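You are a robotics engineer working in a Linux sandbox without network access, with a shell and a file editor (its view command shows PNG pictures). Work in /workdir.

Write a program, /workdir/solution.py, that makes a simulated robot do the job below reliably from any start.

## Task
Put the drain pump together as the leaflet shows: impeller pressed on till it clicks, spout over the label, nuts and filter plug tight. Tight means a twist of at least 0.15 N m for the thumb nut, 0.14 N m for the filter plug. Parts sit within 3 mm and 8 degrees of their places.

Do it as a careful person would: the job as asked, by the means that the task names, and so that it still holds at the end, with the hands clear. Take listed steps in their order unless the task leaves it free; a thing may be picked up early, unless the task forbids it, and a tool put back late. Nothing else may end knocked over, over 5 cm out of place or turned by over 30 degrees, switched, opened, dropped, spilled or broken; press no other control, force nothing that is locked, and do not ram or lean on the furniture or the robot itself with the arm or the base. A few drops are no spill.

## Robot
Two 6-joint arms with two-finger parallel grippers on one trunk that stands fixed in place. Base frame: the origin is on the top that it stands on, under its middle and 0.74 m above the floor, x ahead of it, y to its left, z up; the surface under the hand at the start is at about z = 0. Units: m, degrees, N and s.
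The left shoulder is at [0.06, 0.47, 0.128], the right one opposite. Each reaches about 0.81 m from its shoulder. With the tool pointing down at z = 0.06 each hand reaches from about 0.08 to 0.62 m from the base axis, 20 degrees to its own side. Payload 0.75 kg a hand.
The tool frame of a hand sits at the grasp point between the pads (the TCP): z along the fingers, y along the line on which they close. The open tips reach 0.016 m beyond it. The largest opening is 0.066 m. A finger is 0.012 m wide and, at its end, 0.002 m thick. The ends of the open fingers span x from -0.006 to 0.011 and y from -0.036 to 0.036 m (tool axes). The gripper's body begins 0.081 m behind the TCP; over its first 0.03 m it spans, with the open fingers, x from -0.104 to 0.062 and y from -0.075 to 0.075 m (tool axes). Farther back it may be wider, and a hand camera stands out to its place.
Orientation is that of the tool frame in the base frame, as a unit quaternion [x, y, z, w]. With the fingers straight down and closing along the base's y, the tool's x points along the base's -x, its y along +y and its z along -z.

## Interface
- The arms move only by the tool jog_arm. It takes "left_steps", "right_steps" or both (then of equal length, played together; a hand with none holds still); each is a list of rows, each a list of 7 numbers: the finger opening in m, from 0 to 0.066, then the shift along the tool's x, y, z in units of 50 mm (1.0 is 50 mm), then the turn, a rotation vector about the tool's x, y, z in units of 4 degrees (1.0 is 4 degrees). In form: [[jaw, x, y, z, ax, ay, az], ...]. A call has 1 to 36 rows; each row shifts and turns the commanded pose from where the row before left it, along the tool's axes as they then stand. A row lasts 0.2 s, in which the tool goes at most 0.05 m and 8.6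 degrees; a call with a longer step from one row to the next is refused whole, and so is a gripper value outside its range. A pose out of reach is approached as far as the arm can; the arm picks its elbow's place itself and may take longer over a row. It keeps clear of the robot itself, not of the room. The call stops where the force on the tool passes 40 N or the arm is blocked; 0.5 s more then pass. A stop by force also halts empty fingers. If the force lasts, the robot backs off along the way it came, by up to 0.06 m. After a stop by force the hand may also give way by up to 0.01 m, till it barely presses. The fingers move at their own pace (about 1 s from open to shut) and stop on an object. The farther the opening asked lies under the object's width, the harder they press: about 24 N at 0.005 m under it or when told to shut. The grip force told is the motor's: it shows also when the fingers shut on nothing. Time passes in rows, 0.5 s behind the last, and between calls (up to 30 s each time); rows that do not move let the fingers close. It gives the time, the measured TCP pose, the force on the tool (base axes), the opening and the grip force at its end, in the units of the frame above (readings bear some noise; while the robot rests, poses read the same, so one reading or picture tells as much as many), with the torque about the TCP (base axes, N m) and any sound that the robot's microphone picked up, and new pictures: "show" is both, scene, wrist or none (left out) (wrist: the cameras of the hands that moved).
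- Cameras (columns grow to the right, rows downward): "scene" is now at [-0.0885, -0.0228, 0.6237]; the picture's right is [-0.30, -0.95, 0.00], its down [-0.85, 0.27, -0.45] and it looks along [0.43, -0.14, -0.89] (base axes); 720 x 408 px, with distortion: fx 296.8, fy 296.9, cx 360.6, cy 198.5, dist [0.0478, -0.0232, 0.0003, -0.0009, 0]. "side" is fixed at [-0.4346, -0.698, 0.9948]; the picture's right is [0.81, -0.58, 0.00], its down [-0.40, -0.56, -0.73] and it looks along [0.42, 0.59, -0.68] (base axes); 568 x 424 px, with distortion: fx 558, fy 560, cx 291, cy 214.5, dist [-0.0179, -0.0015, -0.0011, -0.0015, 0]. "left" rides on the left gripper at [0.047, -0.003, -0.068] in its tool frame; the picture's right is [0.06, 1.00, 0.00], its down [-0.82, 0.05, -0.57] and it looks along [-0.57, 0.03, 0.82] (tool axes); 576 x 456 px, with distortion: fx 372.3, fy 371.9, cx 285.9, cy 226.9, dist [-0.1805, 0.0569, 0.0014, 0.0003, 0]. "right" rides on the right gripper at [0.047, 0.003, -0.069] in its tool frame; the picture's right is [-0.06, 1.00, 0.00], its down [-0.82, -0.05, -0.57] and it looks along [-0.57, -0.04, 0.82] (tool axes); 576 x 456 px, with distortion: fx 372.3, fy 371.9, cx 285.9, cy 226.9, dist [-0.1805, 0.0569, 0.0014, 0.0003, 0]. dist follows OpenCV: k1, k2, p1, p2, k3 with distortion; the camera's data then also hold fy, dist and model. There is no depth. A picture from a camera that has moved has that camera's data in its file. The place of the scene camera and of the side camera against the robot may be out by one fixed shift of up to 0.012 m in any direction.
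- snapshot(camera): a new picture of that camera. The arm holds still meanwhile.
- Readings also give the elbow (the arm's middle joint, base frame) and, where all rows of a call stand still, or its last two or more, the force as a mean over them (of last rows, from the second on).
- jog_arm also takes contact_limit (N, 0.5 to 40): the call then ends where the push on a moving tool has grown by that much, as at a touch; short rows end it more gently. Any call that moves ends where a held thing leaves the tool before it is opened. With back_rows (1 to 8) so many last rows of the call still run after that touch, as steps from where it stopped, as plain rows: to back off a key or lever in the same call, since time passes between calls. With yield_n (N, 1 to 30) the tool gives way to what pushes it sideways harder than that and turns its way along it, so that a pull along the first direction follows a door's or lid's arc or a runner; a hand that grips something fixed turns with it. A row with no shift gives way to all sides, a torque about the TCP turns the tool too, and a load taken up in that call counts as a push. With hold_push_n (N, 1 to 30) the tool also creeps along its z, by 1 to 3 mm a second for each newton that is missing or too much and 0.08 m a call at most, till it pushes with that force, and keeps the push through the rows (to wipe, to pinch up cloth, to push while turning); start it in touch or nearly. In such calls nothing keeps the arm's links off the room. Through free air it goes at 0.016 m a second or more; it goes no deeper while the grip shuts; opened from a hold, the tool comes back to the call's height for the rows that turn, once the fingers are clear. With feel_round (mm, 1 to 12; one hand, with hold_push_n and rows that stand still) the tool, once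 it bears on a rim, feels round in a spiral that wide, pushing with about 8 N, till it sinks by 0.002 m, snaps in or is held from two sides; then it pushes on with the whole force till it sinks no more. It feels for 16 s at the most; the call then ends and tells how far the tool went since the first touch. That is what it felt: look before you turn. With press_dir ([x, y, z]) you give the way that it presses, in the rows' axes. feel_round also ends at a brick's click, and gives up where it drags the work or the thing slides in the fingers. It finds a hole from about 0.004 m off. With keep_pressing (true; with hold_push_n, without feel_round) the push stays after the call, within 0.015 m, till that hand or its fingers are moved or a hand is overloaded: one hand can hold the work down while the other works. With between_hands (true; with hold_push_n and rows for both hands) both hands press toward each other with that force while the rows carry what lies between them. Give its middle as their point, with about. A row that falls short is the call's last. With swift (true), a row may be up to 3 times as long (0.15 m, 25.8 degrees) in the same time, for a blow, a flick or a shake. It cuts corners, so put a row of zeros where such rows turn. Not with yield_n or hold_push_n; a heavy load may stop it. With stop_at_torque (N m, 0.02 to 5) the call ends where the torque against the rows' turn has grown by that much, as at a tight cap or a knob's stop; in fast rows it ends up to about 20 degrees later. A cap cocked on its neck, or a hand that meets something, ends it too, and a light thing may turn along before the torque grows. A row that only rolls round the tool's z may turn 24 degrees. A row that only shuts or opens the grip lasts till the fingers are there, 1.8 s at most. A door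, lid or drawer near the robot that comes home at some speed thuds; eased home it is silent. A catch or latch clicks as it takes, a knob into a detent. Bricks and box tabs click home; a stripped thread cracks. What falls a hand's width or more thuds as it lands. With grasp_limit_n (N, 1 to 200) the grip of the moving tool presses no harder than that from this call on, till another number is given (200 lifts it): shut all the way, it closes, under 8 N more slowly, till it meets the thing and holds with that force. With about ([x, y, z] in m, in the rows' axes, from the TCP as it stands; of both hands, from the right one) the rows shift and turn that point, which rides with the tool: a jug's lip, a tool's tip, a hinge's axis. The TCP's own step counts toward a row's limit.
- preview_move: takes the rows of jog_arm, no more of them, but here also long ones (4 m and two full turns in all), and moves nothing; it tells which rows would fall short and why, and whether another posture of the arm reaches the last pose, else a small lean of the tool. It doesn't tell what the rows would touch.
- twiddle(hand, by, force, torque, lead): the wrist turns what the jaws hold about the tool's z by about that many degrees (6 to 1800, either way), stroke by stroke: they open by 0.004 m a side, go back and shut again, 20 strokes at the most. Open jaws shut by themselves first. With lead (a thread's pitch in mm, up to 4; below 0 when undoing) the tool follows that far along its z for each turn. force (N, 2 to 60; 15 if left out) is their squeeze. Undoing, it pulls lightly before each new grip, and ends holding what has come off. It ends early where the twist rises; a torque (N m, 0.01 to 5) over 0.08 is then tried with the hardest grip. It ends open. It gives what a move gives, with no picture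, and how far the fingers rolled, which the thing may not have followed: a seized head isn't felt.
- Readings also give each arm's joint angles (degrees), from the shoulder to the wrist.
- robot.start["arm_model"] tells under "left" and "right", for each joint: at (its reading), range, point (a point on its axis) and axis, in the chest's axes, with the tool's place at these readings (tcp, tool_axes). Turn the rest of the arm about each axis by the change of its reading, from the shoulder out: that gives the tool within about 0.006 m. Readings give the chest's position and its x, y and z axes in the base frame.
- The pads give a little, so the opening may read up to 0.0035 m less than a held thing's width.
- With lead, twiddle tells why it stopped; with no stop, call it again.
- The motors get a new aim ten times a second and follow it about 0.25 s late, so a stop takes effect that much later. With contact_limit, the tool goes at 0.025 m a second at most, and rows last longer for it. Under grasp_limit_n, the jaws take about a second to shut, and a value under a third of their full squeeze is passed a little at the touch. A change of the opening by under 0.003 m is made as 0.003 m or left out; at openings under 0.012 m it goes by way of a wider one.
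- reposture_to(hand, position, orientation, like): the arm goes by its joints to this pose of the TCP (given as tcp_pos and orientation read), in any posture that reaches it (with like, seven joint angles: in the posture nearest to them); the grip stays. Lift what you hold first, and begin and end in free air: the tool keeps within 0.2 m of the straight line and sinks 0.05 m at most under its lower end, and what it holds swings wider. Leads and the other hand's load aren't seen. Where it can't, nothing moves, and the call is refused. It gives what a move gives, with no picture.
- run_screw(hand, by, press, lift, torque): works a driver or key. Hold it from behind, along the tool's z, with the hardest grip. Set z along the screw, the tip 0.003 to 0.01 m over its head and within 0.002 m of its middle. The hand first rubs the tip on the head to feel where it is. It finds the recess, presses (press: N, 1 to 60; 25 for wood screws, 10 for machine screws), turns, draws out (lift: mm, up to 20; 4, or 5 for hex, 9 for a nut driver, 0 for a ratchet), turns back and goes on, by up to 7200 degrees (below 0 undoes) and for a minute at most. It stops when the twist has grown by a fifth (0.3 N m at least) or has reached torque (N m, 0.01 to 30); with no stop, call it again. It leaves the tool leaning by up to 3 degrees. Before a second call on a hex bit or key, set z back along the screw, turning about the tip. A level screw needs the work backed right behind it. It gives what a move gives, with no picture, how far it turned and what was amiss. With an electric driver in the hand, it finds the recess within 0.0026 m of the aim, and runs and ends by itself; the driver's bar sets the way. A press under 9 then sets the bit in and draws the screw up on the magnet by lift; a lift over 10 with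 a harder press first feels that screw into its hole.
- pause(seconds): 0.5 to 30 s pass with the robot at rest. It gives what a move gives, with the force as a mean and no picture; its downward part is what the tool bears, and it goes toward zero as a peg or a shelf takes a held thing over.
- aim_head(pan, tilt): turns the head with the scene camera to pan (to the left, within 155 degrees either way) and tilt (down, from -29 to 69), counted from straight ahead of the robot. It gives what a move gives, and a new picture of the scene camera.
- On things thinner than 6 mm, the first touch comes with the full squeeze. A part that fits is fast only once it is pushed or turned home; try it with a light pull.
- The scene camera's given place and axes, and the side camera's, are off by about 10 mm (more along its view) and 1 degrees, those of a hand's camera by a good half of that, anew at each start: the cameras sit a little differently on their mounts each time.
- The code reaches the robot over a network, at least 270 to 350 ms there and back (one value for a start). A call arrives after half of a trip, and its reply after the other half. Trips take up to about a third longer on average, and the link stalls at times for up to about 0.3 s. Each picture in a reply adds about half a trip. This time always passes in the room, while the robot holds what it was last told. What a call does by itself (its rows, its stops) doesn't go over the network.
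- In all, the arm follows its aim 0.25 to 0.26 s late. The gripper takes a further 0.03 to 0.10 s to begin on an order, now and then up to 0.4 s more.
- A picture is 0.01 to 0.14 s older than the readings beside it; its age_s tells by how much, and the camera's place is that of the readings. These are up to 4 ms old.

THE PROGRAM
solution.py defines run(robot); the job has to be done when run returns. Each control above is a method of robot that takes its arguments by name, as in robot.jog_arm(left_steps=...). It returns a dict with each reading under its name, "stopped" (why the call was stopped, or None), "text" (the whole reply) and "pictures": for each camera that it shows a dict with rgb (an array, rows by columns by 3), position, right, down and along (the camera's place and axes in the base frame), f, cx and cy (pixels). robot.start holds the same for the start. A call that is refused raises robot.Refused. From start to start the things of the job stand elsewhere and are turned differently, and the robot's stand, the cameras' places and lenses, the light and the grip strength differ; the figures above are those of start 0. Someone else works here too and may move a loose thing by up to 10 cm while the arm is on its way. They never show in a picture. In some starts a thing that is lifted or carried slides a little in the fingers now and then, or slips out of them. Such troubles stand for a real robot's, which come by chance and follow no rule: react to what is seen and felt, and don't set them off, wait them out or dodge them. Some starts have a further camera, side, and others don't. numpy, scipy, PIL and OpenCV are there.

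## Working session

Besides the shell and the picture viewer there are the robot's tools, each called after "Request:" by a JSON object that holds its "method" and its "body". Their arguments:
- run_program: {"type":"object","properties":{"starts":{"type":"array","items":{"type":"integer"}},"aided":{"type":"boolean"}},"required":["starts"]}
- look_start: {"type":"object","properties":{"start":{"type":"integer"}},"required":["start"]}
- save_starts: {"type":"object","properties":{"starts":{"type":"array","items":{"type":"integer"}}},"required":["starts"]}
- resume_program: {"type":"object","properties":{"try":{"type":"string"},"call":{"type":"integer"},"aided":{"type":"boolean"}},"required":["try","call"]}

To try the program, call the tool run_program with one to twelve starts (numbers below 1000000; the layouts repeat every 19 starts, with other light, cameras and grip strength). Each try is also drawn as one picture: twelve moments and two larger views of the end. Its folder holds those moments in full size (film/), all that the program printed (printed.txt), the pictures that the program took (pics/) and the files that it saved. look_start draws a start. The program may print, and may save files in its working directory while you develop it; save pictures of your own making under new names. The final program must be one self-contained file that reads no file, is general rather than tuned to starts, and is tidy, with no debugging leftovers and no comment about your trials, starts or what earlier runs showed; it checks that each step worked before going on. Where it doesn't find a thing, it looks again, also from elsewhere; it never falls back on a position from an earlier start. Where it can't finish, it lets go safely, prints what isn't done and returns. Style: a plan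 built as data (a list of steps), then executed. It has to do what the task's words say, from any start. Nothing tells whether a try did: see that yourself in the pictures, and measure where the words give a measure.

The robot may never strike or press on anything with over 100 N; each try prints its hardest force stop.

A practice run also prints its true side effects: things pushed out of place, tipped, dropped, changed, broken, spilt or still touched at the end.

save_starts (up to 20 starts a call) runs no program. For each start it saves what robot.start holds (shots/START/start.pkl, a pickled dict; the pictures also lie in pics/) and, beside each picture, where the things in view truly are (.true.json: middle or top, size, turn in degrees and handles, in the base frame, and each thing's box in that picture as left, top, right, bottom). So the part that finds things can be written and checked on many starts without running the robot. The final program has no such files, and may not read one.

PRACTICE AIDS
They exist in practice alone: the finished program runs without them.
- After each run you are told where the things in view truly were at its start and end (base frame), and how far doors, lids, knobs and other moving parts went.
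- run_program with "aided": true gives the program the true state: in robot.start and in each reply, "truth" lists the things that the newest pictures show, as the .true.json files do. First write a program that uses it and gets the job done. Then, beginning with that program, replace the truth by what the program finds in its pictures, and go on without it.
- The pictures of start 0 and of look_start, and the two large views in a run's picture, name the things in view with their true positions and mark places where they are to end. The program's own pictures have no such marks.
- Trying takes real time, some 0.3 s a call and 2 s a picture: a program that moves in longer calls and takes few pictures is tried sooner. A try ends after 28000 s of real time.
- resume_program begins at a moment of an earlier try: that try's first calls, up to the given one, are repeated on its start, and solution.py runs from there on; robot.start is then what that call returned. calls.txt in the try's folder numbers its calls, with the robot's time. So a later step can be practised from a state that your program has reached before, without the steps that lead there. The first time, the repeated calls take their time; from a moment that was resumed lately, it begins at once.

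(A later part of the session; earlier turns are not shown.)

View /workdir/pics/last.png

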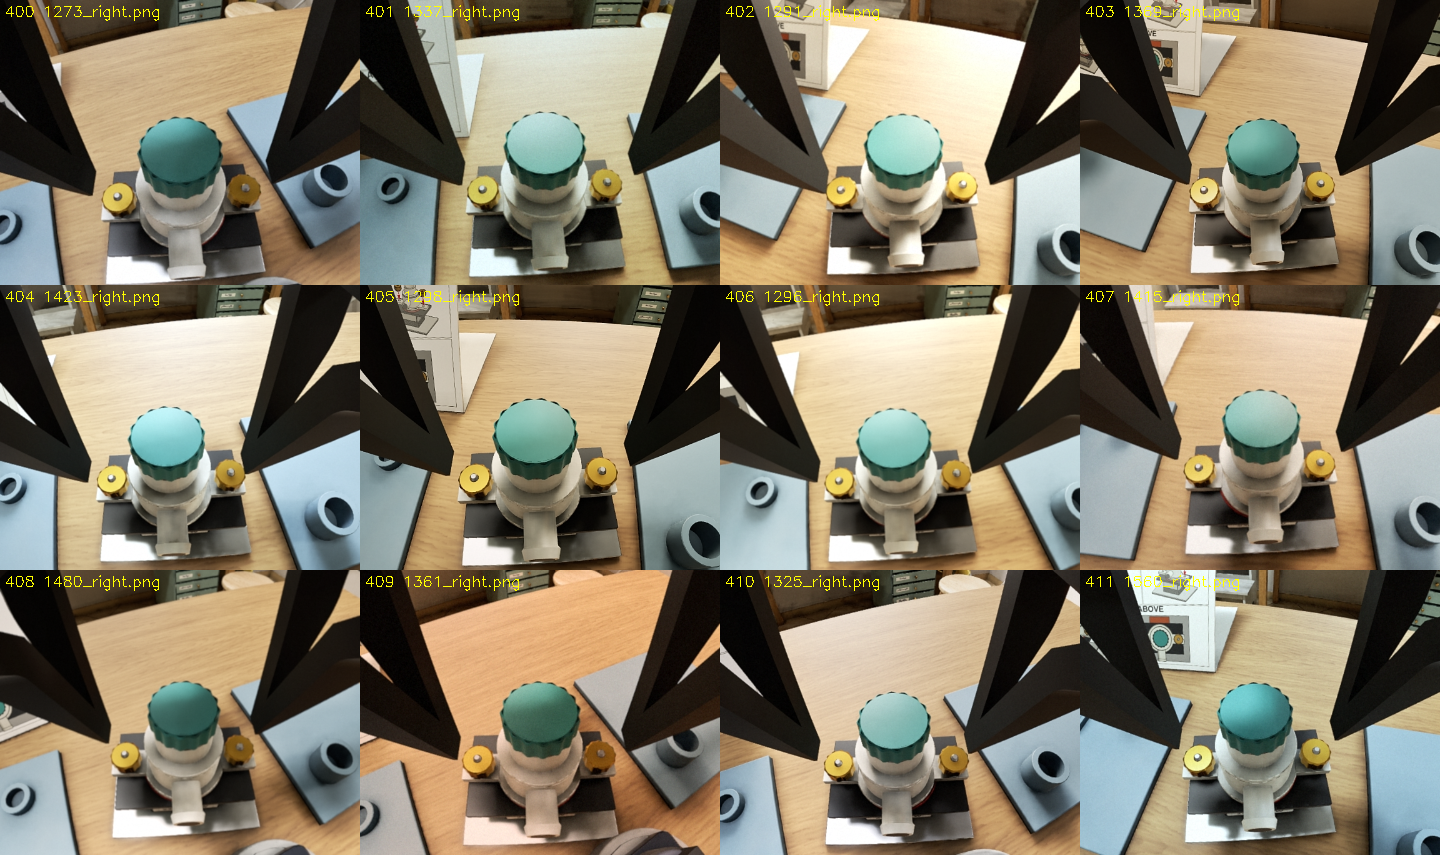

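```bash
cd /workdir && for d in runs/051_*; do echo "== $d"; cat $d/printed.txt; cmp $d/solution.py solution.py; done; grep -n -i -E "open\(|pickle|truth|imwrite|\.save\(|start [0-9]|trial" solution.py | head
```

```text
== runs/051_start400
press the impeller on till it clicks: the impeller is not where it was
The pump is put together.
== runs/051_start401
run the left nut down: the left nut is not where it was
The pump is put together.
== runs/051_start402
The pump is put together.
== runs/051_start403
push the seal on: the seal is not where it was
The pump is put together.
== runs/051_start404
The pump is put together.
== runs/051_start405
The pump is put together.
== runs/051_start406
The pump is put together.
== runs/051_start407
press the impeller on till it clicks: the impeller is not where it was
The pump is put together.
== runs/051_start408
lay the gasket on: the gasket has slipped out of the fingers
The pump is put together.
== runs/051_start409
The pump is put together.
== runs/051_start410
The pump is put together.
== runs/051_start411
put the rotor in: the rotor does not go on
put the rotor in: the left arm has not got to its goal
put the rotor in: the rotor is not where it was
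The pump is put together.
439:    trial = picture.place(few, varied(prior, np.r_[np.zeros((1, 6)), root.T]))[0]
440:    sway = np.sqrt(np.minimum(np.square(trial[1:] - trial[0]).sum(-1), 1e5).mean(1))
```

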